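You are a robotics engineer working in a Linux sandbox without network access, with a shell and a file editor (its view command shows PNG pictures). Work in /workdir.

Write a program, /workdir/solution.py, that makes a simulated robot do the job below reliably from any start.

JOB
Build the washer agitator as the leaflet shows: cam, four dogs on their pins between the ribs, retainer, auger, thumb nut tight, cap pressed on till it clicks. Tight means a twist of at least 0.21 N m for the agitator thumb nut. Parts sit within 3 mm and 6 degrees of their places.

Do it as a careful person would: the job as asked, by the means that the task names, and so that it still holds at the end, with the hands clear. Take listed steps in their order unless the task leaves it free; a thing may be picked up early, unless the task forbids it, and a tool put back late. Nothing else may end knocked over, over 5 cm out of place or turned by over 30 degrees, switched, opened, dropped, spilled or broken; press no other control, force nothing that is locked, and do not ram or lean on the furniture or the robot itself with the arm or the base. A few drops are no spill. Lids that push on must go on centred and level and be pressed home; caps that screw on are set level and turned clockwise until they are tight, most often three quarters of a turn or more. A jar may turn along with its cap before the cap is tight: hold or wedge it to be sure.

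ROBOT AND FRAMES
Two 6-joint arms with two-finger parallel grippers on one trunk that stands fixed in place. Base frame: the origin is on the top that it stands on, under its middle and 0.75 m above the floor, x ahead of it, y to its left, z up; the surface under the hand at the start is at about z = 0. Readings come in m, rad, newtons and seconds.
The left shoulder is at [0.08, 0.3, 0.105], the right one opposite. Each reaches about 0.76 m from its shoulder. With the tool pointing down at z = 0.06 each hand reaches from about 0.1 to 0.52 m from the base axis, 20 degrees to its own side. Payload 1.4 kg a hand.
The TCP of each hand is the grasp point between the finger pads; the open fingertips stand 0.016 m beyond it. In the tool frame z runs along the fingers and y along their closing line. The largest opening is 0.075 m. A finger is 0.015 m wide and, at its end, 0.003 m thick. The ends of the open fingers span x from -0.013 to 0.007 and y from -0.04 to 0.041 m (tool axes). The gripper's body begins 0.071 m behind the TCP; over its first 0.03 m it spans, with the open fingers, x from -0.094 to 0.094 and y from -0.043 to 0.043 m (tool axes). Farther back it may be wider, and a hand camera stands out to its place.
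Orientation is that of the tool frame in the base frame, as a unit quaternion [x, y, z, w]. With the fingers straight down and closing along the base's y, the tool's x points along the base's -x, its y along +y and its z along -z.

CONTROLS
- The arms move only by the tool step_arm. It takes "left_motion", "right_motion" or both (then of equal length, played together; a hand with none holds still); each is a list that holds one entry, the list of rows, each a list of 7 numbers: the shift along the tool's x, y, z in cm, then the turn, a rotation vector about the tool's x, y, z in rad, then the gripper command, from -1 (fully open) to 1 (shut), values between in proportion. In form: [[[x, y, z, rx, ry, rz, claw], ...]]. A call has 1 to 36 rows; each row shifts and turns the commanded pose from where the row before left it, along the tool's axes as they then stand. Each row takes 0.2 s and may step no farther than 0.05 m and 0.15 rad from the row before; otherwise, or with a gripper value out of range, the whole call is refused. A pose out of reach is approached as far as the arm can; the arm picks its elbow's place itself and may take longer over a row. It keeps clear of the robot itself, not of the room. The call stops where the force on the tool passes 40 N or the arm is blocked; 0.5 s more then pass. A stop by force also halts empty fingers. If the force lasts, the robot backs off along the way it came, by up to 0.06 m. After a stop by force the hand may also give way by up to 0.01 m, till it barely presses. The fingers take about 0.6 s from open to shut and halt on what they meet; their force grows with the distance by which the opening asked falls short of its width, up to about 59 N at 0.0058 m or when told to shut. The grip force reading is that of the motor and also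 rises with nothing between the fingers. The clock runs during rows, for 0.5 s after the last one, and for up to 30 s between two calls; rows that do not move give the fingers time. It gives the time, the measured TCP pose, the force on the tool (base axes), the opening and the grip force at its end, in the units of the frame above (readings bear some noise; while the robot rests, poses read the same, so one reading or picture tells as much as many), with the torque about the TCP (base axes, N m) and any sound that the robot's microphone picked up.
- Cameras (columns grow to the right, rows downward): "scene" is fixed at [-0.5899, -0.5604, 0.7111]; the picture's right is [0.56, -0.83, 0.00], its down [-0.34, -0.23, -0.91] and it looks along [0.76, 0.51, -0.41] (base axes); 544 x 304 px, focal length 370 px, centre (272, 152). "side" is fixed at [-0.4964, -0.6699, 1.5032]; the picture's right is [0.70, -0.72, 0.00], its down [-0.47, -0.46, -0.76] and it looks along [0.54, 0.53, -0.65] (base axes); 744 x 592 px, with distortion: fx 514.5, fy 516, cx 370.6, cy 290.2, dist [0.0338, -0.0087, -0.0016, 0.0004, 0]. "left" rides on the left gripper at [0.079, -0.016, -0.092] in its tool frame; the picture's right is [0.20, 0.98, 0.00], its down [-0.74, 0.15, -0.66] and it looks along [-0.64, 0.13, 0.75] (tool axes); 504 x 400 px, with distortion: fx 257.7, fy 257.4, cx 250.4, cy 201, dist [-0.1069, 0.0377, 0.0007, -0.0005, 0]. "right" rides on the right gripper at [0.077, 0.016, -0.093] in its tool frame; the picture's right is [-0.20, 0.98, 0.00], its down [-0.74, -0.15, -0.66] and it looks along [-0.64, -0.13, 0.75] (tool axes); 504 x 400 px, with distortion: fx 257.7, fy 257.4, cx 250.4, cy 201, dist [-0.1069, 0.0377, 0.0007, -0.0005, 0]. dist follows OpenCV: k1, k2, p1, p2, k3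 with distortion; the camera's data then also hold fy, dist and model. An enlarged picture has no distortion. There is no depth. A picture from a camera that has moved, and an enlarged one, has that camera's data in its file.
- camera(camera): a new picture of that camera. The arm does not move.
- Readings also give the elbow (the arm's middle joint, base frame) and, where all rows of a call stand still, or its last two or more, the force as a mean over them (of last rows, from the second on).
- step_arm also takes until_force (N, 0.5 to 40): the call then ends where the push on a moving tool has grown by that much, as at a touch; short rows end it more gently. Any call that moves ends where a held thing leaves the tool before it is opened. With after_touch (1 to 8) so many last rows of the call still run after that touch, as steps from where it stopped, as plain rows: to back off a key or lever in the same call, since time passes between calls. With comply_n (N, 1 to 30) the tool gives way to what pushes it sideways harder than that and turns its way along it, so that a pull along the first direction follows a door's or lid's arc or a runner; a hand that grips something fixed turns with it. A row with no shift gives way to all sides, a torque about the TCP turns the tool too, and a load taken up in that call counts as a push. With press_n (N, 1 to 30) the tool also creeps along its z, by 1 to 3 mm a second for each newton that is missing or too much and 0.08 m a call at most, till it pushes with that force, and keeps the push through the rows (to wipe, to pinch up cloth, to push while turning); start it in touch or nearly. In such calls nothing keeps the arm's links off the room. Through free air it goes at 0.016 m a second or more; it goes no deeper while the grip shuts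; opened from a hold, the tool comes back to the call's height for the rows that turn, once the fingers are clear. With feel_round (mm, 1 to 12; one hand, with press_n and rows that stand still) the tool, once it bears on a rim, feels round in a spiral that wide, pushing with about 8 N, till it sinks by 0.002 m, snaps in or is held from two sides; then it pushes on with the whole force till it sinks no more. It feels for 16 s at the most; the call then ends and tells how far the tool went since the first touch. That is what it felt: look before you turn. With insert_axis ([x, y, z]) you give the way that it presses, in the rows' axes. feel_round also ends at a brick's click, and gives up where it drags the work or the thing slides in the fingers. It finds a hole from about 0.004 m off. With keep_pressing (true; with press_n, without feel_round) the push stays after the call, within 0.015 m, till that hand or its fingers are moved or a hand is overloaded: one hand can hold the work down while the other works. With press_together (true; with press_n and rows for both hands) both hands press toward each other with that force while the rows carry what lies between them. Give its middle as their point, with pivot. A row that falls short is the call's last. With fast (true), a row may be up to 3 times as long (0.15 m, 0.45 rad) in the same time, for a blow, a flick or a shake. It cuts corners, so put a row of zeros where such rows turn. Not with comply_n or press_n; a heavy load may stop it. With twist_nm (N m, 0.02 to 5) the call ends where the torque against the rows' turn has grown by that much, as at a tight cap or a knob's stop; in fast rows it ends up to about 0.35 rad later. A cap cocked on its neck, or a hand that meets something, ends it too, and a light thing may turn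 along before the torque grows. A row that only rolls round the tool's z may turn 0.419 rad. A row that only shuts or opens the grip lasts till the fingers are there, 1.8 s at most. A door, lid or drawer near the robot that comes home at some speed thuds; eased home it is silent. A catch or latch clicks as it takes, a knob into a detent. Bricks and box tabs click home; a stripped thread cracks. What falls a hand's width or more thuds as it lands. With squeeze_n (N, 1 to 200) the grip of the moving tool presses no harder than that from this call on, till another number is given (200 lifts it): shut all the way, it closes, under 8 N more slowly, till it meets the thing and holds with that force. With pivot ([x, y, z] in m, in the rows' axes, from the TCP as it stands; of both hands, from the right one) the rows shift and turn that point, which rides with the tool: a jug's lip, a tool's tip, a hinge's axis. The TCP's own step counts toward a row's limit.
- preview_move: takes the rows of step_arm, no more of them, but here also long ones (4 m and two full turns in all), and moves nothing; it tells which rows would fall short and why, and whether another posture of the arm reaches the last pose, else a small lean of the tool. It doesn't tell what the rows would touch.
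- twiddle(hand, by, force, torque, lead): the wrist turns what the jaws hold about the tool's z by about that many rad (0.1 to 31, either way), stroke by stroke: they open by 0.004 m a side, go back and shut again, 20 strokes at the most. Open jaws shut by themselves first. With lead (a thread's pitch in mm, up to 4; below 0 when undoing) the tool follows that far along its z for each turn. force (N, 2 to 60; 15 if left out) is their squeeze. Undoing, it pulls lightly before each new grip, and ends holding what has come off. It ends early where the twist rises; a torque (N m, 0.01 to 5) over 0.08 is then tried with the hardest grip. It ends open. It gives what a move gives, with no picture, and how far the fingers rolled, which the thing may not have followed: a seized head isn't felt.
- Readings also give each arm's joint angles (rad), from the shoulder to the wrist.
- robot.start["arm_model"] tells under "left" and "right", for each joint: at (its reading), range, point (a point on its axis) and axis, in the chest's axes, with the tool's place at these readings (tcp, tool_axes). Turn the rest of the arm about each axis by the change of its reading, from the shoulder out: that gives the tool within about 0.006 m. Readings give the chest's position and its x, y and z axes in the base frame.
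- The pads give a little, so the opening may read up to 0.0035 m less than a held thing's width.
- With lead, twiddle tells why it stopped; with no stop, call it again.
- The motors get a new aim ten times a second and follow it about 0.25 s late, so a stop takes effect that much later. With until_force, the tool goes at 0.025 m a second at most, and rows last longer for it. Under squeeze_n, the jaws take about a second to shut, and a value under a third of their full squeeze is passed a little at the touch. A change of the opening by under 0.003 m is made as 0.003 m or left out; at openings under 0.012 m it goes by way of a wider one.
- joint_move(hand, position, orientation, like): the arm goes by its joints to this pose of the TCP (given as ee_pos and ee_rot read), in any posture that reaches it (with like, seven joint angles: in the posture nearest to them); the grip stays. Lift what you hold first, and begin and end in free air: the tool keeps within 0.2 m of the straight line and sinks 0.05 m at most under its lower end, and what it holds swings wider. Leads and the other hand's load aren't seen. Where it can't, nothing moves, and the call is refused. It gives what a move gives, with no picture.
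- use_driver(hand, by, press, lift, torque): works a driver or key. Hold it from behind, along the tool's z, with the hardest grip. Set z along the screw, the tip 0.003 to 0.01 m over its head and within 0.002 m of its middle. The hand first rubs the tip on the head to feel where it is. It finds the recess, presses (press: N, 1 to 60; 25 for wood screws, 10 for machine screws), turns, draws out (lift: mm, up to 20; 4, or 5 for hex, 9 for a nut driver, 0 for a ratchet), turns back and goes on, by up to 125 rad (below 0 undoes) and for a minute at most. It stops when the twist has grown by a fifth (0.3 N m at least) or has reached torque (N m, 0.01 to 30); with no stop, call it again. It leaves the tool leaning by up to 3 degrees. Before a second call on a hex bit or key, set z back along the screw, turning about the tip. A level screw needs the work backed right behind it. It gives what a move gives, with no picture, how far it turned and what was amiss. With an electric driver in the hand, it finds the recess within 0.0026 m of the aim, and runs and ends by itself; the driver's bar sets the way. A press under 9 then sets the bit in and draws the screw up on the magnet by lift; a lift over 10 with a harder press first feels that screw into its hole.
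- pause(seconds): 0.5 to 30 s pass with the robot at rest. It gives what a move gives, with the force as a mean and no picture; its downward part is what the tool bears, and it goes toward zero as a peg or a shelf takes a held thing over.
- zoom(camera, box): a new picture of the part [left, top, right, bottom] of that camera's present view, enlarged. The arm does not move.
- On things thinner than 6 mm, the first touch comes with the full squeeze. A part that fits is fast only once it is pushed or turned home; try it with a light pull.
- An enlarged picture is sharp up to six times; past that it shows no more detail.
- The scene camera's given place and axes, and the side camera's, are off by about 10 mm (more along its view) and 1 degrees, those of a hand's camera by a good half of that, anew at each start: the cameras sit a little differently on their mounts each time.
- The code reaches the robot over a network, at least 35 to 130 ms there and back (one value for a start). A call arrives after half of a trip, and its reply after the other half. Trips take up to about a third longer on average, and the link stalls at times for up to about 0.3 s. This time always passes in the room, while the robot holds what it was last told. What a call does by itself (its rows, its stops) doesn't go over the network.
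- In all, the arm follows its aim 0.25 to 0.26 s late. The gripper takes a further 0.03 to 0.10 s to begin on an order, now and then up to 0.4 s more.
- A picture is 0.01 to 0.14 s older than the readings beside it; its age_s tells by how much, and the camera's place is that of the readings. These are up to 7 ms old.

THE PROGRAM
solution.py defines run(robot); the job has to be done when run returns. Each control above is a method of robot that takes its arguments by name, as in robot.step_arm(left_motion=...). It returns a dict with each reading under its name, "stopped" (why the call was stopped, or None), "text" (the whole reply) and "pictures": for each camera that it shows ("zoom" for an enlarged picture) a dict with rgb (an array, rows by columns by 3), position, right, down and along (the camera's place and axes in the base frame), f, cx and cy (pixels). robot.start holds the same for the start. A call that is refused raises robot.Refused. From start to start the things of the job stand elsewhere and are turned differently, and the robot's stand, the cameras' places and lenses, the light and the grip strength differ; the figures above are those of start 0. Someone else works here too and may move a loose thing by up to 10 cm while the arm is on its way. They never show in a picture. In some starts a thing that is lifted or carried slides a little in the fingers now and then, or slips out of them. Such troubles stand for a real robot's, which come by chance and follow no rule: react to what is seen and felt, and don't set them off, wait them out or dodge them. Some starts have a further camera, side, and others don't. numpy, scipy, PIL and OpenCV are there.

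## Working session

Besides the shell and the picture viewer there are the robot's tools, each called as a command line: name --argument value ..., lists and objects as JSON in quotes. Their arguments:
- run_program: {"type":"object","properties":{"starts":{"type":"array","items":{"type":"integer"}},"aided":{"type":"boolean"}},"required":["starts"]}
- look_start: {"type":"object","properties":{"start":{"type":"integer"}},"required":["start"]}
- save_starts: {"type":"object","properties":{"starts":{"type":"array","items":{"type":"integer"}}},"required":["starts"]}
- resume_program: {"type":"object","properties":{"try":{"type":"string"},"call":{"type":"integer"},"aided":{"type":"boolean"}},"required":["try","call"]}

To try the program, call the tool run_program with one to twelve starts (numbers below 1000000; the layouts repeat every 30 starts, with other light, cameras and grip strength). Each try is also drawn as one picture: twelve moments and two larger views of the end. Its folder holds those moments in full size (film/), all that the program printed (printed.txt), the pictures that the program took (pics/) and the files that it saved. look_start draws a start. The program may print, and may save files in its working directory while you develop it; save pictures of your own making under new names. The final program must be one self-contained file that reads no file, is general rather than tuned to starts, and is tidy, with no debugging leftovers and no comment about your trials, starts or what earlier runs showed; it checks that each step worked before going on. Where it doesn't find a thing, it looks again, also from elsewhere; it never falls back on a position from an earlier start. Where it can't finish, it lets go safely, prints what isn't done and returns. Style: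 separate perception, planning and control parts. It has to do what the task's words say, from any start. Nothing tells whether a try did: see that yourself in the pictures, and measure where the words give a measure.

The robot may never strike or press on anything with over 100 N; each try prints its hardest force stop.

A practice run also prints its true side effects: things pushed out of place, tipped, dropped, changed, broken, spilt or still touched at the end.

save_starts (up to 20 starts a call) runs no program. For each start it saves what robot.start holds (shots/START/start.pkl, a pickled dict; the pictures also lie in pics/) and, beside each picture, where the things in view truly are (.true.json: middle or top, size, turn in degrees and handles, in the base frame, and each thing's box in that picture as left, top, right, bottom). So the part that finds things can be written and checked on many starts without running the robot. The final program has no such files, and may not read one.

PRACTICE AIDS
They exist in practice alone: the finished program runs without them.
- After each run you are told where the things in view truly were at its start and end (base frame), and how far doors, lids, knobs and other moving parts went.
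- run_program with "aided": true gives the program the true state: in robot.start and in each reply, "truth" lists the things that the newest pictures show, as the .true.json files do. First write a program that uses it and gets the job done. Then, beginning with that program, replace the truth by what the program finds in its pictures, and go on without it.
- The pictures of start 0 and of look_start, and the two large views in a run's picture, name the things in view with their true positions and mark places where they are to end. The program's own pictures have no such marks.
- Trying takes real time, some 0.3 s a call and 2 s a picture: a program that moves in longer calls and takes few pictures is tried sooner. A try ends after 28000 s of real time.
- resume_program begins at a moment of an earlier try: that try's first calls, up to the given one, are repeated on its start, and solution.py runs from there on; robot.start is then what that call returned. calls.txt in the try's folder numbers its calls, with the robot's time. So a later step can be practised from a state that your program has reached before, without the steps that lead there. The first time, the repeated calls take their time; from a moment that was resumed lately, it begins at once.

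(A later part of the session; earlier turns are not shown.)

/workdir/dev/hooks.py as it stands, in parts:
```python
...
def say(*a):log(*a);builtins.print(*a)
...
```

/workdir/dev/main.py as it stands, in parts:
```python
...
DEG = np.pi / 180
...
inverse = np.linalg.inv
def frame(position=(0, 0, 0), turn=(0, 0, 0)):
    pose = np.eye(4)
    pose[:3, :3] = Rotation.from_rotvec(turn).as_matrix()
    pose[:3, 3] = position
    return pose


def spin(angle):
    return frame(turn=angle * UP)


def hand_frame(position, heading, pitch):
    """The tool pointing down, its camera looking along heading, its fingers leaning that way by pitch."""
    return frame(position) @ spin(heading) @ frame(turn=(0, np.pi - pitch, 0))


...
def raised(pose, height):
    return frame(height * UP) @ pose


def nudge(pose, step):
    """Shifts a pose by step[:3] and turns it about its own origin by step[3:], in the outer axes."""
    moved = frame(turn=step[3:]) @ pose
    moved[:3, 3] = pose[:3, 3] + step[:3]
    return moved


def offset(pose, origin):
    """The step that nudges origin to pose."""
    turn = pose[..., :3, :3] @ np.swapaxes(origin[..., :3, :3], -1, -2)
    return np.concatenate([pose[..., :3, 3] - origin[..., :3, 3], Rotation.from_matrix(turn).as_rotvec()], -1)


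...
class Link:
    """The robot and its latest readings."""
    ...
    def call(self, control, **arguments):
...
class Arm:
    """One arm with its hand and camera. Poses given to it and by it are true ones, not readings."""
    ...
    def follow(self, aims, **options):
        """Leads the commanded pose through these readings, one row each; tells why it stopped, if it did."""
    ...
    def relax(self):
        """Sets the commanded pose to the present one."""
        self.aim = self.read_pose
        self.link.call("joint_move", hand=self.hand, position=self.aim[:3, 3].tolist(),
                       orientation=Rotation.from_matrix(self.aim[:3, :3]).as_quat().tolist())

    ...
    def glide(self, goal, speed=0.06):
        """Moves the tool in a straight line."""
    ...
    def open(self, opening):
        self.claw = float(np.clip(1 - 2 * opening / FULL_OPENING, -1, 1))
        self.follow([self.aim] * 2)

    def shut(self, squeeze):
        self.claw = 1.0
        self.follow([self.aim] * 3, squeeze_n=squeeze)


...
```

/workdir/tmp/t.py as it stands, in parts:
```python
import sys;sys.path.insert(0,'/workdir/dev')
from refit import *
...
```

```bash
cd /workdir && cat > solution.py <<'EOF'
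import sys; sys.path.insert(0,'/workdir/dev')
from hooks import *
def run(robot):
    arm=Arm(Link(robot),'right');T=hand_frame((.3,-.22,.13),.3,14*DEG);arm.glide(T,.12)
    def rep(tag):say(tag,offset(arm.read_pose,arm.aim)*1e3)
    rep('start');arm.relax();rep('relaxed');T=arm.aim
    for off in(0,.006,.03):
        P=frame(T[:3,3]+(off,0,0));A=[P@spin(a*DEG)@inverse(P)@T for a in np.linspace(0,60,9)]
        for k in range(6):
            arm.follow(A[1:]);arm.follow(A[::-1][1:])
            if k%2:rep('off %g'%off)
        arm.link.call('joint_move',hand='right',position=T[:3,3].tolist(),orientation=Rotation.from_matrix(T[:3,:3]).as_quat().tolist());arm.aim=T;rep('joint_move')
    for k in range(8):
        arm.shut(25);arm.open(.036)
        if k%2:rep('grip')
    for k in range(8):
        arm.follow([raised(T,.002)]);arm.follow([T]);arm.follow([nudge(T,np.r_[0,.002,0,0,0,0])]);arm.follow([T])
        if k%2:rep('small')
EOF
```

```text
(no output)
```

run_program --starts '[0]'

```text
start 0: the program ran to its end; ended at 141 s after 90 calls; force stops 0; side effects: none; picture: runs/021_start0/film.png
truly, at the start (base frame, m): agitator base middle [0.231, -0.101, 0.076], turned 102.0 degrees; agitator cam middle [0.269, 0.341, 0.026], turned -83.0 degrees; agitator dog middle [0.362, 0.372, 0.015], turned 7.0 degrees; agitator dog middle [0.369, 0.321, 0.015], turned 7.0 degrees; agitator dog middle [0.375, 0.269, 0.015], turned 7.0 degrees; agitator dog middle [0.382, 0.207, 0.015], turned -155.0 degrees; dog retainer middle [0.283, 0.225, 0.017], turned -83.0 degrees; agitator auger middle [0.341, -0.356, 0.05], turned -100.0 degrees; agitator thumb nut middle [0.294, -0.453, 0.016], turned 180.0 degrees; agitator cap middle [0.364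, -0.474, 0.024], turned -100.0 degrees; dog parts board middle [0.32, 0.288, 0.006], turned -83.0 degrees; spray bottle middle [0.544, -0.332, 0.135], turned 21.0 degrees; spray bottle trigger middle [0.51, -0.345, 0.225], turned to -0.0 degrees (shut 0.0, open 20.0); auger parts board middle [0.334, -0.395, 0.006], turned -100.0 degrees; dish sponge middle [0.619, 0.249, 0.016]; carrot top middle [0.605, -0.475, 0.012], turned -154.0 degrees
truly, at the end (base frame, m): agitator base middle [0.231, -0.101, 0.076], turned 102.0 degrees; agitator cam middle [0.269, 0.341, 0.026], turned -83.0 degrees; agitator dog middle [0.362, 0.372, 0.015], turned 7.0 degrees; agitator dog middle [0.369, 0.321, 0.015], turned 7.0 degrees; agitator dog middle [0.375, 0.269, 0.015], turned 7.0 degrees; agitator dog middle [0.382, 0.207, 0.015], turned -155.0 degrees; dog retainer middle [0.283, 0.225, 0.017], turned -83.0 degrees; agitator auger middle [0.341, -0.356, 0.05], turned -100.0 degrees; agitator thumb nut middle [0.294, -0.453, 0.016], turned 180.0 degrees; agitator cap middle [0.364, -0.474, 0.024], turned -100.0 degrees; dog parts board middle [0.32, 0.288, 0.006], turned -83.0 degrees; auger parts board middle [0.334, -0.395, 0.006], turned -100.0 degrees; dish sponge middle [0.619, 0.249, 0.016]; spray bottle trigger middle [0.51, -0.345, 0.225], turned to -0.0 degrees (shut 0.0, open 20.0); spray bottle middle [0.544, -0.332, 0.135], turned 21.0 degrees; washing machine agitator leaflet middle [0.588, -0.043, 0.133], turned -86.0 degrees
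truly, parts that move: spray bottle trigger turns from 0 (shut) to 20 (open) degrees: -0 at the start, -0 to -0 on the way, -0 at the end
start [ 0.8  0.  -0.9  3.4  3.7 -2.3]
relaxed [ 0.   0.   0.  -0.3  2.   0. ]
off 0 [-0.5  1.3 -0.1  2.1  6.1  8.7]
off 0 [-0.3  1.8  0.  -0.3  5.7 12.4]
off 0 [-0.9  1.7  0.   2.4  4.1  8.7]
joint_move [-0.8  1.6 -0.1  2.4  4.1  8.7]
off 0.006 [ 0.3 -0.5 -1.1 -1.9  7.7  6. ]
off 0.006 [ 1.2 -0.1 -2.8  2.6  6.4  4.5]
off 0.006 [ 3.3 -1.5 -3.8  1.9  2.3 -1.7]
joint_move [ 1.3  0.5 -1.8  3.9  0.6  0.5]
off 0.03 [-2.5 -0.6 -0.6  1.3  8.2 -3.5]
off 0.03 [-2.9 -1.9  0.2  0.6  6.1  4.3]
off 0.03 [-5.5 -1.5 -1.   0.1  8.   6.3]
joint_move [-3.9 -0.9 -1.2 -0.5 12.   6.4]
grip [-2.1 -0.8 -1.  -0.9  5.9  0.1]
grip [-2.  -0.5 -1.  -1.1  5.9  2.1]
grip [-0.9 -0.2 -0.7 -0.3  2.   0. ]
grip [-0.6 -0.2 -0.6 -0.5  1.9  2. ]
small [-0.9 -0.2  0.  -0.6  3.9  0.1]
small [-0.8  0.7  0.7  1.4  4.2  0.3]
small [-0.9  0.7  0.6  1.4  4.2  0.3]
small [-0.7  0.5  1.1 -0.5  1.9  2. ]
```

```bash
cd /workdir; ls; ls src dev; wc -l src/*.py; cat solution.py; cat dev/build.sh; cat dev/hooks.py
```

```text
dev
pics
runs
shots
solution.py
src
start0
tmp
dev:
__pycache__
build.sh
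collect.py
dims.py
errfit.py
fingerfit.py
fit.py
hooks.py
kin.py
last.sh
layouts.py
lib.py
main.py
models.py
mont.py
rect.py
refit.py
sub.py

src:
10_geometry.py
20_shapes.py
25_kinds.py
30_vision.py
40_model.py
50_planning.py
60_control.py
70_skills.py
80_job.py
  108 src/10_geometry.py
  162 src/20_shapes.py
   57 src/25_kinds.py
  209 src/30_vision.py
   89 src/40_model.py
  170 src/50_planning.py
  150 src/60_control.py
  223 src/70_skills.py
   48 src/80_job.py
 1216 total
import sys; sys.path.insert(0,'/workdir/dev')
from hooks import *
def run(robot):
    arm=Arm(Link(robot),'right');T=hand_frame((.3,-.22,.13),.3,14*DEG);arm.glide(T,.12)
    def rep(tag):say(tag,offset(arm.read_pose,arm.aim)*1e3)
    rep('start');arm.relax();rep('relaxed');T=arm.aim
    for off in(0,.006,.03):
        P=frame(T[:3,3]+(off,0,0));A=[P@spin(a*DEG)@inverse(P)@T for a in np.linspace(0,60,9)]
        for k in range(6):
            arm.follow(A[1:]);arm.follow(A[::-1][1:])
            if k%2:rep('off %g'%off)
        arm.link.call('joint_move',hand='right',position=T[:3,3].tolist(),orientation=Rotation.from_matrix(T[:3,:3]).as_quat().tolist());arm.aim=T;rep('joint_move')
    for k in range(8):
        arm.shut(25);arm.open(.036)
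        if k%2:rep('grip')
    for k in range(8):
        arm.follow([raised(T,.002)]);arm.follow([T]);arm.follow([nudge(T,np.r_[0,.002,0,0,0,0])]);arm.follow([T])
        if k%2:rep('small')
cat /workdir/src/*.py > /workdir/dev/main.py
"""dev-only instrumentation: logs fits, saves overlays and state"""
import sys,pickle,time,os,traceback
import main
from main import *
np.set_printoptions(suppress=True,linewidth=200,precision=1)
N=[0];CALLS=[0];TRUTH={}
def name_of(shape):
    for k in KINDS:
        if shape[0] is k.shape[0]:return k.name
    return 'fingers'
def overlay(view,items):
    im=(np.clip(view.rgb,0,1)*255).astype(np.uint8).copy()
    for shape,pose,col in items:
        P,_=view.outline(shape,pose,6)
        for u in view.pixels(apply(pose,P)):cv2.circle(im,tuple(np.round(u*16).astype(int)),12,col,-1,cv2.LINE_AA,4)
    return im
def ps(T):return '(%.1f %.1f %.1f y%.1f t%.1f)'%(*T[:3,3]*1e3,yaw_of(T)/DEG,tilt_of(T)/DEG)
_track=main.track
def track_(view,shape,expected,*a,**k):
    t=time.time();f=_track(view,shape,expected,*a,**k);n=name_of(shape);N[0]+=1
    d=offset(f.pose,expected)
    print('  #%d c%d %s %.2f'%(N[0],CALLS[0],n,f.score),ps(f.pose),'d',d[:3]*1e3,d[3:]/DEG,'%.1fs'%(time.time()-t))
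    os.makedirs('fits',exist_ok=True);im=overlay(view,[(shape,f.pose,(255,0,0))])
    cv2.putText(im,'%d %s %.2f'%(N[0],n,f.score),(4,16),0,.55,(255,0,255),2);cv2.imwrite('fits/%03d.jpg'%N[0],im[...,::-1])
    v=copy.copy(view);v.rgb=(view.rgb*255).round().astype(np.uint8);v.lab=None
    for key in('edge_field','colours'):v.__dict__.pop(key,None)
    v.covers=[(name_of(s) if isinstance(s[0],Lathe) else s,p) for s,p in v.covers]
    pickle.dump((v,n,expected,a,k,f),open('fits/%03d.pkl'%N[0],'wb'))
    return f
main.track=track=track_
def load_fit(run,i):
    v,n,expected,a,k,f=pickle.load(open('%s/fits/%03d.pkl'%(run,i),'rb'));K={k.name:k for k in KINDS}
    v.rgb=v.rgb.astype(np.float32)/255;v.lab=cv2.cvtColor(v.rgb,cv2.COLOR_RGB2Lab)
    v.covers=[(K[s].shape if isinstance(s,str) else s,p) for s,p in v.covers]
    return v,K.get(n),expected,a,k,f
_call=Link.call
def call_(self,control,**k):
    CALLS[0]+=1;r=_call(self,control,**k)
    if r.get('stopped'):print('  c%d STOP'%CALLS[0],r['stopped'])
    for line in r.get('text','').split('\n'):
        if control=='step_arm' and not line.startswith(('left','right','time_s','chest','truth','stops so far')):print('  c%d TEXT'%CALLS[0],line[:300])
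    for key in r:
        if 'sound' in key:print('  c%d SOUND'%CALLS[0],key,r[key])
    for t in r.get('truth',[]):TRUTH[t['name']]=t
    return r
Link.call=call_
_drive=Arm.drive
def drive_(self,path,speed):
    _drive(self,path,speed);d=offset(self.read_pose,self.aim)
    if norm(d[:3])>.007 or norm(d[3:])>.03:print('  c%d SHORT'%CALLS[0],self.hand,d*1e3,self.joints/DEG,path[-1]/DEG,ps(self.aim))
Arm.drive=drive_
def save(job,tag):
    A=[(w.arm.model.errors,w.arm.mount,w.arm.aim,w.arm.claw,w.arm.load and (w.arm.load.kind.name,w.arm.load.pose),w.arm.lens) for w in(job.left,job.right)]
    pickle.dump((A,[(t.kind.name,t.pose) for t in job.things],job.left.arm.link.robot.start if not hasattr(job,'start0') else job.start0,CALLS[0],job.middle_view),open('state_%s.pkl'%tag,'wb'));print('SAVED',tag,'at call',CALLS[0])
def restore(robot,path):
    A,T,start,c,mv=pickle.load(open(path,'rb'));K={k.name:k for k in KINDS};CALLS[0]=c
    job=Job.__new__(Job);link=Link(robot);job.things=[Thing(K[n],p) for n,p in T];W=[];job.start0=start;job.middle_view=mv
    for hand,(e,m,aim,claw,load,lens) in zip(('left','right'),A):
        a=Arm.__new__(Arm);a.link=link;a.hand=hand;a.model=ArmModel(start,hand);a.model.errors=e;a.mount=m;a.aim=aim;a.claw=claw;a.lens=lens
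        a.load=load and Thing(K[load[0]],load[1]);W.append(Worker(a,job.things))
    job.left,job.right=W;return job

import builtins
_out=[None]
def log(*a):
    if _out[0] is None:_out[0]=open('log.txt','a',buffering=1)
    builtins.print(*a,file=_out[0])
print=log
def say(*a):log(*a);builtins.print(*a)
main.print=say
_shift=Arm.shift_aim
def shift_(self,step,point,**k):
    r=_shift(self,step,point,**k);fr=sys._getframe(1)
    if fr.f_code.co_name!='settle' and 'goal' in fr.f_locals:
        m=self.miss(fr.f_locals['goal'],point);log('   c%d'%CALLS[0],fr.f_code.co_name,m*1e3,'lag',offset(self.read_pose,self.aim)[:3]*1e3,'F',self.reading('force'))
    return r
Arm.shift_aim=shift_
_shut=Arm.shut
def shut_(self,*a,**k):
    r=_shut(self,*a,**k);log('   c%d shut %.1f mm %.0f N'%(CALLS[0],self.opening*1e3,self.reading('gripper_force')));return r
Arm.shut=shut_
def offline(path,right=None,left=None):
    """the saved job without a robot"""
    class Rb:start=pickle.load(open(path,'rb'))[2]
    return restore(Rb,path)
```

```bash
cd /workdir; cat src/0* src/10_geometry.py src/20_shapes.py src/25_kinds.py 2>/dev/null
```

```text
"""Builds the washer agitator: cam, four dogs, retainer, auger, thumb nut and cap.

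The hand cameras find the parts by fitting edge models to their pictures. Each arm first
calibrates its camera on its own fingers, and its joints on a part seen from several sides.
The left hand brings what the right cannot reach to a free spot; the right hand assembles.
"""
import copy
import heapq
import itertools
from collections import namedtuple
from dataclasses import dataclass
from functools import cached_property

import cv2
import numpy as np
from scipy.ndimage import gaussian_filter1d
from scipy.optimize import least_squares
from scipy.spatial import ConvexHull
from scipy.spatial.transform import Rotation

MM = 1e-3
DEG = np.pi / 180
UP = np.array([0.0, 0.0, 1.0])


class Setback(Exception):
    """A step did not work out; it may be tried again."""


# ======================================================================================
# Geometry: poses are 4 x 4 matrices, alone or in stacks
# ======================================================================================

inverse = np.linalg.inv


def frame(position=(0, 0, 0), turn=(0, 0, 0)):
    pose = np.eye(4)
    pose[:3, :3] = Rotation.from_rotvec(turn).as_matrix()
    pose[:3, 3] = position
    return pose


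def spin(angle):
    return frame(turn=angle * UP)


def hand_frame(position, heading, pitch):
    """The tool pointing down, its camera looking along heading, its fingers leaning that way by pitch."""
    return frame(position) @ spin(heading) @ frame(turn=(0, np.pi - pitch, 0))


def apply(pose, points):
    return np.asarray(points) @ np.swapaxes(pose[..., :3, :3], -1, -2) + (
        pose[:3, 3] if pose.ndim == 2 else pose[:, None, :3, 3])


def raised(pose, height):
    return frame(height * UP) @ pose


def nudge(pose, step):
    """Shifts a pose by step[:3] and turns it about its own origin by step[3:], in the outer axes."""
    moved = frame(turn=step[3:]) @ pose
    moved[:3, 3] = pose[:3, 3] + step[:3]
    return moved


def offset(pose, origin):
    """The step that nudges origin to pose."""
    turn = pose[..., :3, :3] @ np.swapaxes(origin[..., :3, :3], -1, -2)
    return np.concatenate([pose[..., :3, 3] - origin[..., :3, 3], Rotation.from_matrix(turn).as_rotvec()], -1)


def norm(vectors):
    return np.linalg.norm(vectors, axis=-1)


def unit(vectors):
    return vectors / np.maximum(norm(vectors), 1e-12)[..., None]


def apart(a, b):
    """The level distance between two poses."""
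    return norm(a[:2, 3] - b[:2, 3])


def yaw_of(pose):
    return np.arctan2(pose[1, 0], pose[0, 0])


def tilt_of(pose):
    return np.arccos(np.clip(pose[2, 2], -1, 1))


def levelled(pose):
    return frame(pose[:3, 3], yaw_of(pose) * UP)


def ring(radius, height, count):
    angles = np.arange(count) * 2 * np.pi / count
    return np.c_[radius * np.cos(angles), radius * np.sin(angles), np.full(count, height)]


def grid(*axes):
    return np.array(list(itertools.product(*axes)), float)


# ======================================================================================
# Perception: shapes, given in mm. A piece has edges to look for and may hide other edges.
# ======================================================================================

class Wire:
    """An edge along a chain of corners."""

    def __init__(self, corners):
        self.corners = np.array(corners, float) * MM

    def edges(self, eye, gap):
        """Points about gap apart and the edge's direction at each."""
        sides = np.diff(self.corners, axis=0)
        run = np.r_[0, np.cumsum(norm(sides))]
        count = max(1, round(run[-1] / gap))
        at = (np.arange(count) + 0.5) * run[-1] / count
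        side = np.searchsorted(run, at) - 1
        along = unit(sides)[side]
        return self.corners[side] + (at - run[side])[:, None] * along, along

    def hides(self, points, eye):
        return np.zeros(len(points), bool)


class Hull:
    """A convex solid round its corners, without edges of its own."""

    def __init__(self, corners):
        self.planes = ConvexHull(np.array(corners, float) * MM).equations

    def edges(self, eye, gap):
        return np.empty((0, 3)), np.empty((0, 3))

    def hides(self, points, eye):
        height = points @ self.planes[:, :3].T + self.planes[:, 3] + 0.1 * MM
        climb = (eye - points) @ self.planes[:, :3].T
        crossing = -height / np.where(climb == 0, 1e-12, climb)
        enters = np.where(climb < 0, crossing, 0).max(1)
        return np.maximum(enters, 0) < np.where(climb >= 0, crossing, 1).min(1)


class Lathe:
    """A solid of revolution; its profile (radius, height) runs up the outside."""
    CELL = 0.1 * MM
    RAY_STEPS = np.r_[0.3, 0.6, 1, 1.5, np.arange(2, 20), np.arange(20, 120, 2)] * MM

    def __init__(self, profile, centre=(0, 0, 0), faint=()):
        self.profile = np.array(profile, float) * MM
        self.centre = np.array(centre, float) * MM
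        self.circles = [c for i, c in enumerate(self.profile) if c[0] > 0 and i not in faint]
        outline = np.round(self.profile / self.CELL).astype(np.int32) + (0, 1)
        section = cv2.fillPoly(np.zeros(outline.max(0)[::-1] + 3, np.uint8), [outline], 1)
        self.section = cv2.erode(section, np.ones((3, 3), np.uint8)) > 0

    def edges(self, eye, gap):
        points, along = [], []
        for radius, height in self.circles:
            points.append(ring(radius, height, max(12, int(2 * np.pi * radius / gap))))
            along.append(np.cross(UP, points[-1]) / radius)
        x, y, z = eye - self.centre
        for (r0, z0), (r1, z1) in zip(self.profile, self.profile[1:]):
            if z1 - z0 < 1.5 * MM:
                continue
            grazing = (r0 + (r1 - r0) * (z - z0) / (z1 - z0)) / max(np.hypot(x, y), MM)
            for side in (-1, 1) if abs(grazing) < 1 else ():
                outline = apply(spin(np.arctan2(y, x) + side * np.arccos(grazing)), [(r0, 0, z0), (r1, 0, z1)])
                found = Wire(outline / MM).edges(eye, gap)
                points.append(found[0])
                along.append(found[1])
        return np.vstack(points) + self.centre, np.vstack(along)

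    def hides(self, points, eye):
        start, ray = points - self.centre, unit(eye - points)
        near = np.abs(np.cross(start, unit(ray * (1, 1, 0)))[:, 2]) < self.profile[:, 0].max()
        probes = (start[near, None] + ray[near, None] * self.RAY_STEPS[:, None]) / self.CELL
        rows = np.clip(probes[..., 2] + 1.5, 0, self.section.shape[0] - 1).astype(int)
        columns = np.clip(np.hypot(probes[..., 0], probes[..., 1]) + 0.5, 0, self.section.shape[1] - 1).astype(int)
        near[near] = self.section[rows, columns].any(1)
        return near


def around(corners, angle):
    return apply(spin(angle * DEG), corners)


def base_shape():
    pieces = [Lathe([(0, 13.2), (100, 13.2), (100, 16.7), (49, 32.7), (49, 58), (45.1, 58), (45.1, 70), (43.1, 72),
                     (5, 72), (5, 111.2), (3.75, 112.2), (3.75, 150), (2.5, 151.3), (0, 151.3)])]
    fin = [(95.2, 16.7), (95.2, 31), (72, 47), (48, 55), (48, 30.7)]
    for angle in (45, 135, 225, 315):
        faces = [around([(r, side, z) for r, z in fin], angle) for side in (-1.6, 1.6)]
        pieces += [Hull(np.vstack(faces)), Wire(faces[0][:4]), Wire(faces[1][:4])]
    return pieces


DOG_SEATS = np.array([spin(angle * DEG) @ frame((29 * MM, 0, 6 * MM), 75 * DEG * UP) for angle in (0, 90, 180, 270)])


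def by_each_pin(corners):
    """Corners given in a seated dog's frame, in the cam's frame."""
    return apply(DOG_SEATS, np.array(corners) * MM) / MM


def cam_shape():
    pieces = [Lathe([(5.5, 0), (43, 0), (43, 5.2), (42.6, 6), (11, 6), (11, 34.5), (9.5, 36), (5.5, 36)], faint=[0])]
    pieces += [Lathe([(0, 0), (2.6, 0), (2.6, 14.45), (1.6, 15.5), (0, 15.5)], pin) for pin, in by_each_pin([(0, 0, 0)])]
    for y in (-7.9, 7.9):
        for rib in by_each_pin([(10, y - 1, 3.8), (15, y - 1, 3.8), (15, y + 1, 3.8), (10, y + 1, 3.8)]):
            pieces += [Hull(np.vstack([rib, rib - 4 * UP])), Wire(rib[[0, 1, 2, 3, 0]])]
    return pieces


def dog_shape():
    def tail(z, inset=0):
        return [(4.5, inset - 6.3, z), (20, inset - 4.4, z), (20, 4.4 - inset, z), (4.5, 6.3 - inset, z)]

    low, high, top = tail(1), tail(12.6), tail(14, 1.15)
    return [Lathe([(3.1, 0), (6, 0), (6.8, 0.65), (6.8, 13), (6.05, 14), (4.15, 14), (3.1, 13)], faint=[0, 1]),
            Hull(low + high + top), Wire(low), Wire(high[:2]), Wire(high[2:]), Wire(top),
            Wire([low[1], high[1]]), Wire([low[2], high[2]])]


def retainer_shape():
    return [Lathe([(11.8, 0), (41, 0), (41, 3), (16, 3), (16, 16.2), (15.2, 17), (11.8, 17)])]


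def auger_shape():
    turns = np.linspace(0, 1.15, 80)
    flight = np.c_[61 * np.cos(2 * np.pi * turns), 61 * np.sin(2 * np.pi * turns), 6.5 + 30 * turns]
    return [Lathe([(0, 0), (49, 0), (49, 46), (26, 64), (26, 76), (23, 76), (23, 82.5), (21.5, 84), (4.5, 84),
                   (4.5, 79), (0, 79)], faint=[9]), Wire(flight), Wire(flight - 2 * UP)]


def nut_shape():
    return [Lathe([(0, 0.9), (13.5, 0.9), (13.5, 13.9), (12.6, 15), (0, 15)])]


def cap_shape():
    return [Lathe([(0, 0), (26, 0), (26, 25.5), (24.6, 28.5), (0, 30.5)])]


FULL_OPENING = 75 * MM
FINGER_OUTLINE = [(6.3, 21.4, -46), (6, 7.4, -11.5), (5.7, 2.6, 15.8), (4.9, 0, 15.7), (-6.5, 0, 15.2),
                  (-27.5, 0.4, -10), (-48.5, 2, -33)]
FINGER_SECTIONS = [(16, -6, 3), (-11, -28, 7.5), (-46, -66, 21.5), (-57, -94, 24)]  # z, back edge's x, thickness
PALM = [(-94, 10), (-43, 43), (-90, -57)]


def both_fingers(corners, opening):
    """Corners measured from a pad, placed on either finger."""
    placed = np.array(corners, float) + (0, opening / MM / 2, 0)
    return [placed, placed * (1, -1, 1)]


def hand_cover(opening):
    """What the hand hides from its camera, with a narrow border."""
    sections = [[(x, y, z + 0.7) for x in (6.8, back - 1) for y in (-0.4, thickness + 0.7)]
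                for z, back, thickness in FINGER_SECTIONS]
    fingers = [Hull(corners) for a, b in zip(sections, sections[1:]) for corners in both_fingers(a + b, opening)]
    return fingers + [Hull(grid(PALM[0], (-70, 70), PALM[2]))]


# ======================================================================================
# The parts
# ======================================================================================

Grasp = namedtuple("Grasp", "tool width")  # the tool's pose in the part's frame, and the width between the pads


@dataclass(eq=False)
class Kind:
    name: str
    shape: list  # pieces; the first is the round body, with its origin at the middle of its foot
    colour: tuple  # ranges of hue, saturation and value, the table being white
    patch: tuple  # radius and height (mm) of a ring on its upper side that has this colour
    bulk: list  # cylinders that enclose it: x, y, radius, bottom, top (mm)
    period: int = 0  # degrees of turn after which it looks the same; 0 when round
    grasps: list = ()
    count: int = 1


def grasps(width, tip, pitches, headings=(0,), x=0):
    """Grasps from above whose fingertips end tip mm over the part's foot."""
    return [Grasp(frame((x * MM, 0, tip * MM)) @ hand_frame((0, 0, 0), heading * DEG, pitch * DEG)
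                  @ frame(-(16 + 5.5 * np.tan(abs(pitch) * DEG)) * MM * UP), width * MM)
            for heading in headings for pitch in pitches]


def stack(*tiers):
    """Coaxial cylinders from the foot up, each given by its radius and top."""
    return [(0, 0, radius, 0, top) for radius, top in tiers]


BASE = Kind("base", base_shape(), ((185, 240), (0.1, 0.6), (0.2, 0.85)), (30, 72),
            stack((100, 34), (92, 45), (72, 56), (49, 72), (5, 151)), 90)
CAM = Kind("cam", cam_shape(), ((38, 62), (0.45, 1), (0.6, 2)), (38, 6),
           stack((43, 6), (11, 36)) + [(x, y, 2.6, 6, z) for x, y, z in np.vstack(
               by_each_pin([(0, 0, 15), (12.5, -7.9, 4), (12.5, 7.9, 4)]))],
           90, grasps(22, 21, (0, 10, 17, 24), range(0, 90, 15)))
DOG = Kind("dog", dog_shape(), ((205, 232), (0.5, 1), (0.45, 2)), (5.2, 14),
           [(0, 0, 7, 0, 14), (8, 0, 6.5, 0, 14), (15, 0, 6, 0, 14)], 360,
           grasps(26.8, 4, (0, 10), (90, 270), x=6.6) + grasps(14, 4.5, (0, -8, -14), (0,), x=-1.5), count=4)
RETAINER = Kind("retainer", retainer_shape(), ((0, 360), (0, 0.2), (0.35, 0.85)), (31, 3),
                stack((41, 3), (16, 17)), 0, grasps(32, 5.5, (0, 10, 17, 24)))
AUGER = Kind("auger", auger_shape(), ((0, 360), (0, 0.15), (0.8, 2)), (14, 84),
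             stack((61, 42), (49, 50), (38, 60), (26, 84)), 360,
             grasps(52, 65, (20, 27, 34, 41), range(0, 360, 20)))
NUT = Kind("thumb nut", nut_shape(), ((0, 360), (0, 0.45), (0, 0.36)), (7, 15),
           stack((14, 15)), 0, grasps(28, 3.5, (12, 17)))
CAP = Kind("cap", cap_shape(), ((168, 200), (0.4, 1), (0.3, 1.2)), (15, 31),
           stack((26.5, 31)), 0, grasps(53, 14, (0, 10, 17, 24)))


@dataclass(eq=False)
class Thing:
    kind: Kind
    pose: np.ndarray
```

```bash
cd /workdir; cat src/30_vision.py src/40_model.py
```

```text
# ======================================================================================
# Perception: fitting shapes to pictures
# ======================================================================================

Fit = namedtuple("Fit", "pose score information")
GOOD_FIT = 0.45


class View:
    """An undistorted picture, its camera's pose, and covers: (shape, pose) of what may hide things."""

    def __init__(self, picture, camera, covers=()):
        self.camera, self.covers = camera, list(covers)
        self.focal = picture["f"]
        self.centre = np.array([picture["cx"], picture["cy"]]) - 0.5
        self.rgb = np.asarray(picture["rgb"], np.float32) / 255
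        if "dist" in picture:
            given, wanted = (np.array([[self.focal, 0, self.centre[0]], [0, fy, self.centre[1]], [0, 0, 1]])
                             for fy in (picture["fy"], self.focal))
            self.rgb = cv2.undistort(self.rgb, given, np.array(picture["dist"], float), None, wanted)
        self.lab = cv2.cvtColor(self.rgb, cv2.COLOR_RGB2Lab)
        self.size = np.array(self.rgb.shape[1::-1])

    def seen_from(self, origin):
        """The same view, with all poses given in another frame."""
        view = copy.copy(self)
        view.camera = inverse(origin) @ self.camera
        view.covers = [(shape, inverse(origin) @ pose) for shape, pose in self.covers]
        return view

    def behind(self, things):
        """The same view, in which these things hide what lies behind them."""
        view = copy.copy(self)
        view.covers = self.covers + [(thing.kind.shape, thing.pose) for thing in things]
        return view

    def local(self, points):
        return (points - self.camera[:3, 3]) @ self.camera[:3, :3]

    def pixels(self, points):
        local = self.local(points)
        return self.focal * local[..., :2] / np.maximum(local[..., 2:], MM) + self.centre

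    def pixel_size(self, point):
        return max(self.local(point)[2], 0.02) / self.focal

    def read(self, image, pixels):
        pixels = pixels.astype(np.float32)
        return np.concatenate([cv2.remap(image, rows, None, cv2.INTER_LINEAR)
                               for rows in np.array_split(pixels, 1 + len(pixels) // 30000)])

    def shows(self, points, own=()):
        pixels = self.pixels(points)
        shown = np.all((pixels > 4) & (pixels < self.size - 5), 1)
        for shape, pose in [*own, *self.covers]:
            back = inverse(pose)
            for piece in shape:
                shown[shown] = ~piece.hides(apply(back, points[shown]), apply(back, self.camera[:3, 3]))
        return shown

    def outline(self, shape, pose, gap=4):
        """The shape's visible edge points, gap pixels apart, and their directions, in its own frame."""
        eye = apply(inverse(pose), self.camera[:3, 3])
        edges = [piece.edges(eye, gap * self.pixel_size(pose[:3, 3])) for piece in shape]
        points, along = (np.vstack(part) for part in zip(*edges))
        shown = self.shows(apply(pose, points), [(shape, pose)])
        return points[shown], along[shown]

    def normals(self, pose, points, along):
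        ahead = self.pixels(apply(pose, points + 0.1 * MM * along)) - self.pixels(apply(pose, points))
        return unit(ahead)[:, ::-1] * (1, -1)

    @cached_property
    def edge_field(self):
        """Edge strength (up to 1) times the cosine and sine of twice the edge's angle."""
        smooth = cv2.GaussianBlur(self.lab, (0, 0), 1.2)
        gx, gy = cv2.Sobel(smooth, -1, 1, 0) / 8, cv2.Sobel(smooth, -1, 0, 1) / 8
        xx, yy, xy = (gx * gx).sum(2), (gy * gy).sum(2), (gx * gy).sum(2)
        return cv2.GaussianBlur(np.dstack([xx - yy, 2 * xy]) / (xx + yy + 1.5)[..., None], (0, 0), 0.8)

    @cached_property
    def colours(self):
        """Hue, saturation and value, with the table as white."""
        palest = self.rgb.min(2)
        low, high = np.percentile(palest, (80, 92))
        white = self.rgb[(palest >= low) & (palest <= high)].mean(0)
        return cv2.cvtColor(self.rgb / white, cv2.COLOR_RGB2HSV)

    def share_of_colour(self, colour, points):
        """For each row of points, the share that shows this colour."""
        low, high = np.array(colour, np.float32).T
        return self.read(cv2.inRange(self.colours, low, high), self.pixels(points)).mean(1) / 255

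    def nearest_edges(self, pixels, normals, tolerance):
        """For each pixel: how far along its normal the likeliest edge lies, and that edge's strength."""
        reach = int(np.ceil(2.5 * tolerance + 1))
        line = pixels[:, None] + np.arange(-reach - 3, reach + 4)[:, None] * normals[:, None]
        line = np.clip(line, 2, self.size - 3)
        aside = 1.5 * normals[:, None, ::-1] * (1, -1)
        profile = sum(self.read(self.lab, line + k * aside) for k in (-1, 0, 1)) / 3
        slope = norm(gaussian_filter1d(profile, max(0.8, tolerance / 6), axis=1, order=1))
        before, here, after = slope[:, 2:-4], slope[:, 3:-3], slope[:, 4:-2]
        peak = (here > before) & (here >= after)
        distance = np.arange(-reach, reach + 1) + peak * (before - after) / np.minimum(
            2 * (before - 2 * here + after), -1e-6)
        strength = peak * here ** 2 / (here ** 2 + 1.5 ** 2)
        best = np.arange(len(pixels)), (strength * np.exp(-0.5 * (distance / tolerance) ** 2)).argmax(1)
        return distance[best], strength[best]


def shape_size(shape):
    return norm(shape[0].edges(UP, 5 * MM)[0]).max()


def agreement(view, shape, pose, shifts):
    """How well the picture's edges follow the shape's, for each shift of its pose."""
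    points, along = view.outline(shape, pose)
    if len(points) < 12:
        return np.zeros(len(shifts))
    some = slice(None, None, 1 + len(points) // 300)
    nx, ny = view.normals(pose, points[some], along[some]).T
    field = view.read(view.edge_field, view.pixels(apply(pose, points[some]) + shifts[:, None]))
    return (field * np.c_[nx * nx - ny * ny, 2 * nx * ny]).sum(2).mean(1)


def refine(view, shape, pose, spread, expected=None):
    """Draws a pose onto the picture's edges. spread is the doubt about the expected pose, per axis."""
    expected = pose if expected is None else expected
    prior = np.diag(np.asarray(spread, float) ** -2)
    wide = np.clip(min(spread[3:]) * shape_size(shape) / view.pixel_size(pose[:3, 3]), 4, 10)
    for tolerances in ((wide, 0.7 * wide, 0.5 * wide), (3, 2, 1.5), (1, 1)):
        points, along = view.outline(shape, pose)
        if len(points) < 15:
            return Fit(pose, 0.0, np.zeros((6, 6)))
        for tolerance in tolerances:
            placed, normals = apply(pose, points), view.normals(pose, points, along)
            distance, strength = view.nearest_edges(view.pixels(placed), normals, tolerance)
            local = view.local(placed)
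            rate = np.c_[normals, -(normals * local[:, :2]).sum(1) / local[:, 2]] * view.focal / local[:, 2:]
            rate = rate @ view.camera[:3, :3].T
            jacobian = np.c_[rate, np.cross(placed - pose[:3, 3], rate)]
            step = np.zeros(6)
            for _ in range(4):
                weight = strength / (1 + (2 * (distance - jacobian @ step) / tolerance) ** 2) ** 2 / tolerance ** 2
                information = jacobian.T @ (weight[:, None] * jacobian) / 3
                step = np.linalg.solve(information + prior,
                                       jacobian.T @ (weight * distance) / 3 - prior @ offset(pose, expected))
            pose = nudge(pose, step)
    return Fit(pose, float(np.mean(strength * (np.abs(distance - jacobian @ step) < 1.2))), information)


def track(view, shape, expected, spread, reach, turns=((0, 0, 0),)):
    """Fits a shape that lies within reach of the expected place, in one of these turns or near it."""
    pixel = view.pixel_size(expected[:3, 3])
    sight = unit(expected[:3, 3] - view.camera[:3, 3])
    steps = np.arange(-int(reach / pixel / 2.5), int(reach / pixel / 2.5) + 1) * 2.5 * pixel
    across = grid(steps, steps) @ view.camera[:3, :2].T
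    depths = np.arange(-int(reach / 0.005) - 1, int(reach / 0.005) + 2) * 0.005
    shifts = np.vstack([across + depth * sight for depth in depths])
    starts = []
    for turn in turns:
        pose = nudge(expected, np.r_[0, 0, 0, turn])
        scores = agreement(view, shape, pose, shifts)
        starts.append((scores.max(), frame(shifts[scores.argmax()]) @ pose))
    starts.sort(key=lambda start: -start[0])
    return max((refine(view, shape, pose, spread, expected) for _, pose in starts[:2]), key=lambda fit: fit.score)


def best_yaw(view, kind, pose):
    """The pose spun about its axis to where the kind's details show."""
    if not kind.period:
        return pose
    poses = [pose @ spin(angle * DEG) for angle in np.linspace(0, kind.period, 18 + kind.period // 20, False)]
    shifts = grid((-1, 0, 1), (-1, 0, 1), (0,)) * view.pixel_size(pose[:3, 3])
    return max(poses, key=lambda spun: agreement(view, kind.shape, spun, shifts).max())


def detect(view, kind, floors, spread):
    """All upright things of a kind that stand on one of these heights, the best fit first."""
    radius, height = np.array(kind.patch) * MM
    spacing = 1.5 * MM if radius < 10 * MM else 2 * MM
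    tile = grid(*[np.arange(-18 * MM, 18 * MM, spacing)] * 2, floors)
    patch = ring(radius, height, 8)
    corners = grid(np.arange(0.07, 0.56, 0.036), np.arange(-0.7, 0.7, 0.036), (0,))
    candidates = []
    for corner in corners[view.shows(corners + height * UP) & (unit(view.camera[:3, 3] - corners)[:, 2] > 0.55)]:
        shifts = tile[view.share_of_colour(kind.colour, (corner + tile)[:, None] + patch) > 0.6]
        if len(shifts):
            scores = agreement(view, kind.shape[:1], frame(corner), shifts)
            candidates.append((scores.max(), frame(corner + shifts[scores.argmax()])))
    fits = []
    for score, pose in sorted(candidates, key=lambda candidate: -candidate[0])[:2 + 2 * kind.count]:
        if score > 0.25 and all(apart(pose, fit.pose) > 22 * MM for fit in fits):
            body = refine(view, kind.shape[:1], pose, spread)
            fit = refine(view, kind.shape, best_yaw(view, kind, body.pose), spread)
            if fit.score > GOOD_FIT and view.shows(apply(fit.pose, patch)).mean() > 0.7:
                fits.append(fit)
    return sorted(fits, key=lambda fit: -fit.score)[:kind.count]


def camera_mount(pictures, nominal):
    """The camera's pose on the tool, from the outline of the open fingers in its pictures."""
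    fingers = [Wire(corners) for corners in both_fingers(FINGER_OUTLINE, FULL_OPENING)]
    fits = [track(View(picture, nominal), fingers, np.eye(4), [6 * MM] * 3 + [0.5 * DEG] * 3, 21 * MM)
            for picture in pictures]
    steps = [offset(fit.pose, np.eye(4)) for fit in fits if fit.score > 0.8 * max(other.score for other in fits)]
    return inverse(nudge(np.eye(4), np.median(steps, 0))) @ nominal


# ======================================================================================
# Perception: where the hand truly is
# ======================================================================================

JOINTS = [0, 1, 3, 4, 5, 6]  # the readings that belong to real joints
ELBOW_FOLD = 2.19  # folded farther, the hand meets the upper arm


class ArmModel:
    """An arm's kinematics, as its readings have them and as its camera shows them to be."""
    DOUBT = np.r_[0.01, 0.015, 0.025, 0.045, 0.045, 0.045, [1.5 * MM] * 3, [0.008] * 3]

    def __init__(self, start, hand):
        given = start["arm_model"][hand]
        chest = np.array(start["chest position"])
        self.home, self.limits = np.array(given["at"])[JOINTS], np.array(given["range"])[JOINTS]
        self.limits[2, 1] = ELBOW_FOLD
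        self.points, self.axes = np.array(given["point"])[JOINTS] + chest, unit(np.array(given["axis"])[JOINTS])
        self.home_tool = frame(given["tcp"] + chest, Rotation.from_matrix(np.transpose(given["tool_axes"])).as_rotvec())
        self.errors = np.zeros(12)  # the joints' zero errors, then the tool's shift and turn on the wrist
        self.sightings = []

    def chain(self, joints):
        """For rows of joint angles: the tool's poses, and each joint's point and axis."""
        moved = np.tile(np.eye(4), (len(joints), 1, 1))
        points, axes = [], []
        for point, axis, angles in zip(self.points, self.axes, (joints - self.home).T):
            points.append(moved[:, :3, :3] @ point + moved[:, :3, 3])
            axes.append(moved[:, :3, :3] @ axis)
            link = np.tile(np.eye(4), (len(joints), 1, 1))
            link[:, :3, :3] = Rotation.from_rotvec(angles[:, None] * axis).as_matrix()
            link[:, :3, 3] = point - link[:, :3, :3] @ point
            moved = moved @ link
        return moved @ self.home_tool, np.stack(points, 1), np.stack(axes, 1)

    def read_poses(self, joints):
        return self.chain(joints)[0]

    def true_poses(self, joints, errors=None):
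        errors = self.errors if errors is None else errors
        return self.chain(joints + errors[:6])[0] @ frame(errors[6:9], errors[9:])

    def corrected(self, joints, poses, errors=None):
        """The true poses that go with these joint and pose readings."""
        return self.true_poses(joints, errors) @ inverse(self.read_poses(joints)) @ poses

    def azimuth(self, points):
        return np.arctan2(*(points[..., :2] - self.points[0, :2]).T[::-1])

    def solve(self, poses):
        """Joint readings that truly give these poses, and how far they stay from their limits (< 0: no way)."""
        goals = poses @ inverse(frame(self.errors[6:9], self.errors[9:]))
        joints = np.tile((0, 0.3, 1.5, 1.3, np.pi / 2, 0), (len(goals), 1))
        joints[:, 0] = self.azimuth(goals[:, :3, 3])
        joints[:, 5] = (joints[:, 0] - np.arctan2(goals[:, 1, 0], goals[:, 0, 0])) % (2 * np.pi) - np.pi
        for _ in range(14):
            reached, points, axes = self.chain(joints)
            miss = offset(goals, reached) * (1, 1, 1, 0.2, 0.2, 0.2)
            rates = np.concatenate([np.cross(axes, reached[:, None, :3, 3] - points), 0.2 * axes], 2)
            step = np.linalg.solve(rates @ rates.transpose(0, 2, 1) + 1e-5 * np.eye(6), rates @ miss[..., None])[..., 0]
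            joints += step / np.maximum(1, 2 * np.abs(step).max(1, keepdims=True))
        joints -= self.errors[:6]
        room = np.minimum(joints - self.limits[:, 0], self.limits[:, 1] - joints).min(1)
        return joints, np.where(norm(miss) < 0.2 * MM, room, -1)

    def learn(self, joints, pose, fit, landmark):
        """Adds a sighting of an upright landmark (fit, in the tool's frame) and estimates the errors anew."""
        doubt = inverse(fit.information + np.eye(6)) + np.diag([0.5 * MM] * 3 + [0.004] * 3) ** 2
        self.sightings.append((joints, pose, fit.pose, np.linalg.cholesky(inverse(doubt)).T, landmark))
        joints, poses, seen, weights, landmarks = zip(*self.sightings)
        joints, poses, seen, weights = map(np.array, (joints, poses, seen, weights))
        distinct = list(dict.fromkeys(landmarks))
        which = [distinct.index(landmark) for landmark in landmarks]

        def places(unknowns):
            return np.array([nudge(landmark.pose, np.r_[x, y, 0, 0, 0, yaw])
                             for landmark, (x, y, yaw) in zip(distinct, unknowns[12:].reshape(-1, 3))])

        def misfit(unknowns):
            expected = inverse(self.corrected(joints, poses, unknowns[:12])) @ places(unknowns)[which]
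            return np.r_[(weights @ offset(expected, seen)[..., None]).ravel(), unknowns[:12] / self.DOUBT]

        best = least_squares(misfit, np.r_[self.errors, np.zeros(3 * len(distinct))], loss="soft_l1", f_scale=2,
                             x_scale=0.01).x
        self.errors = best[:12]
        for landmark, place in zip(distinct, places(best)):
            landmark.pose = place
```

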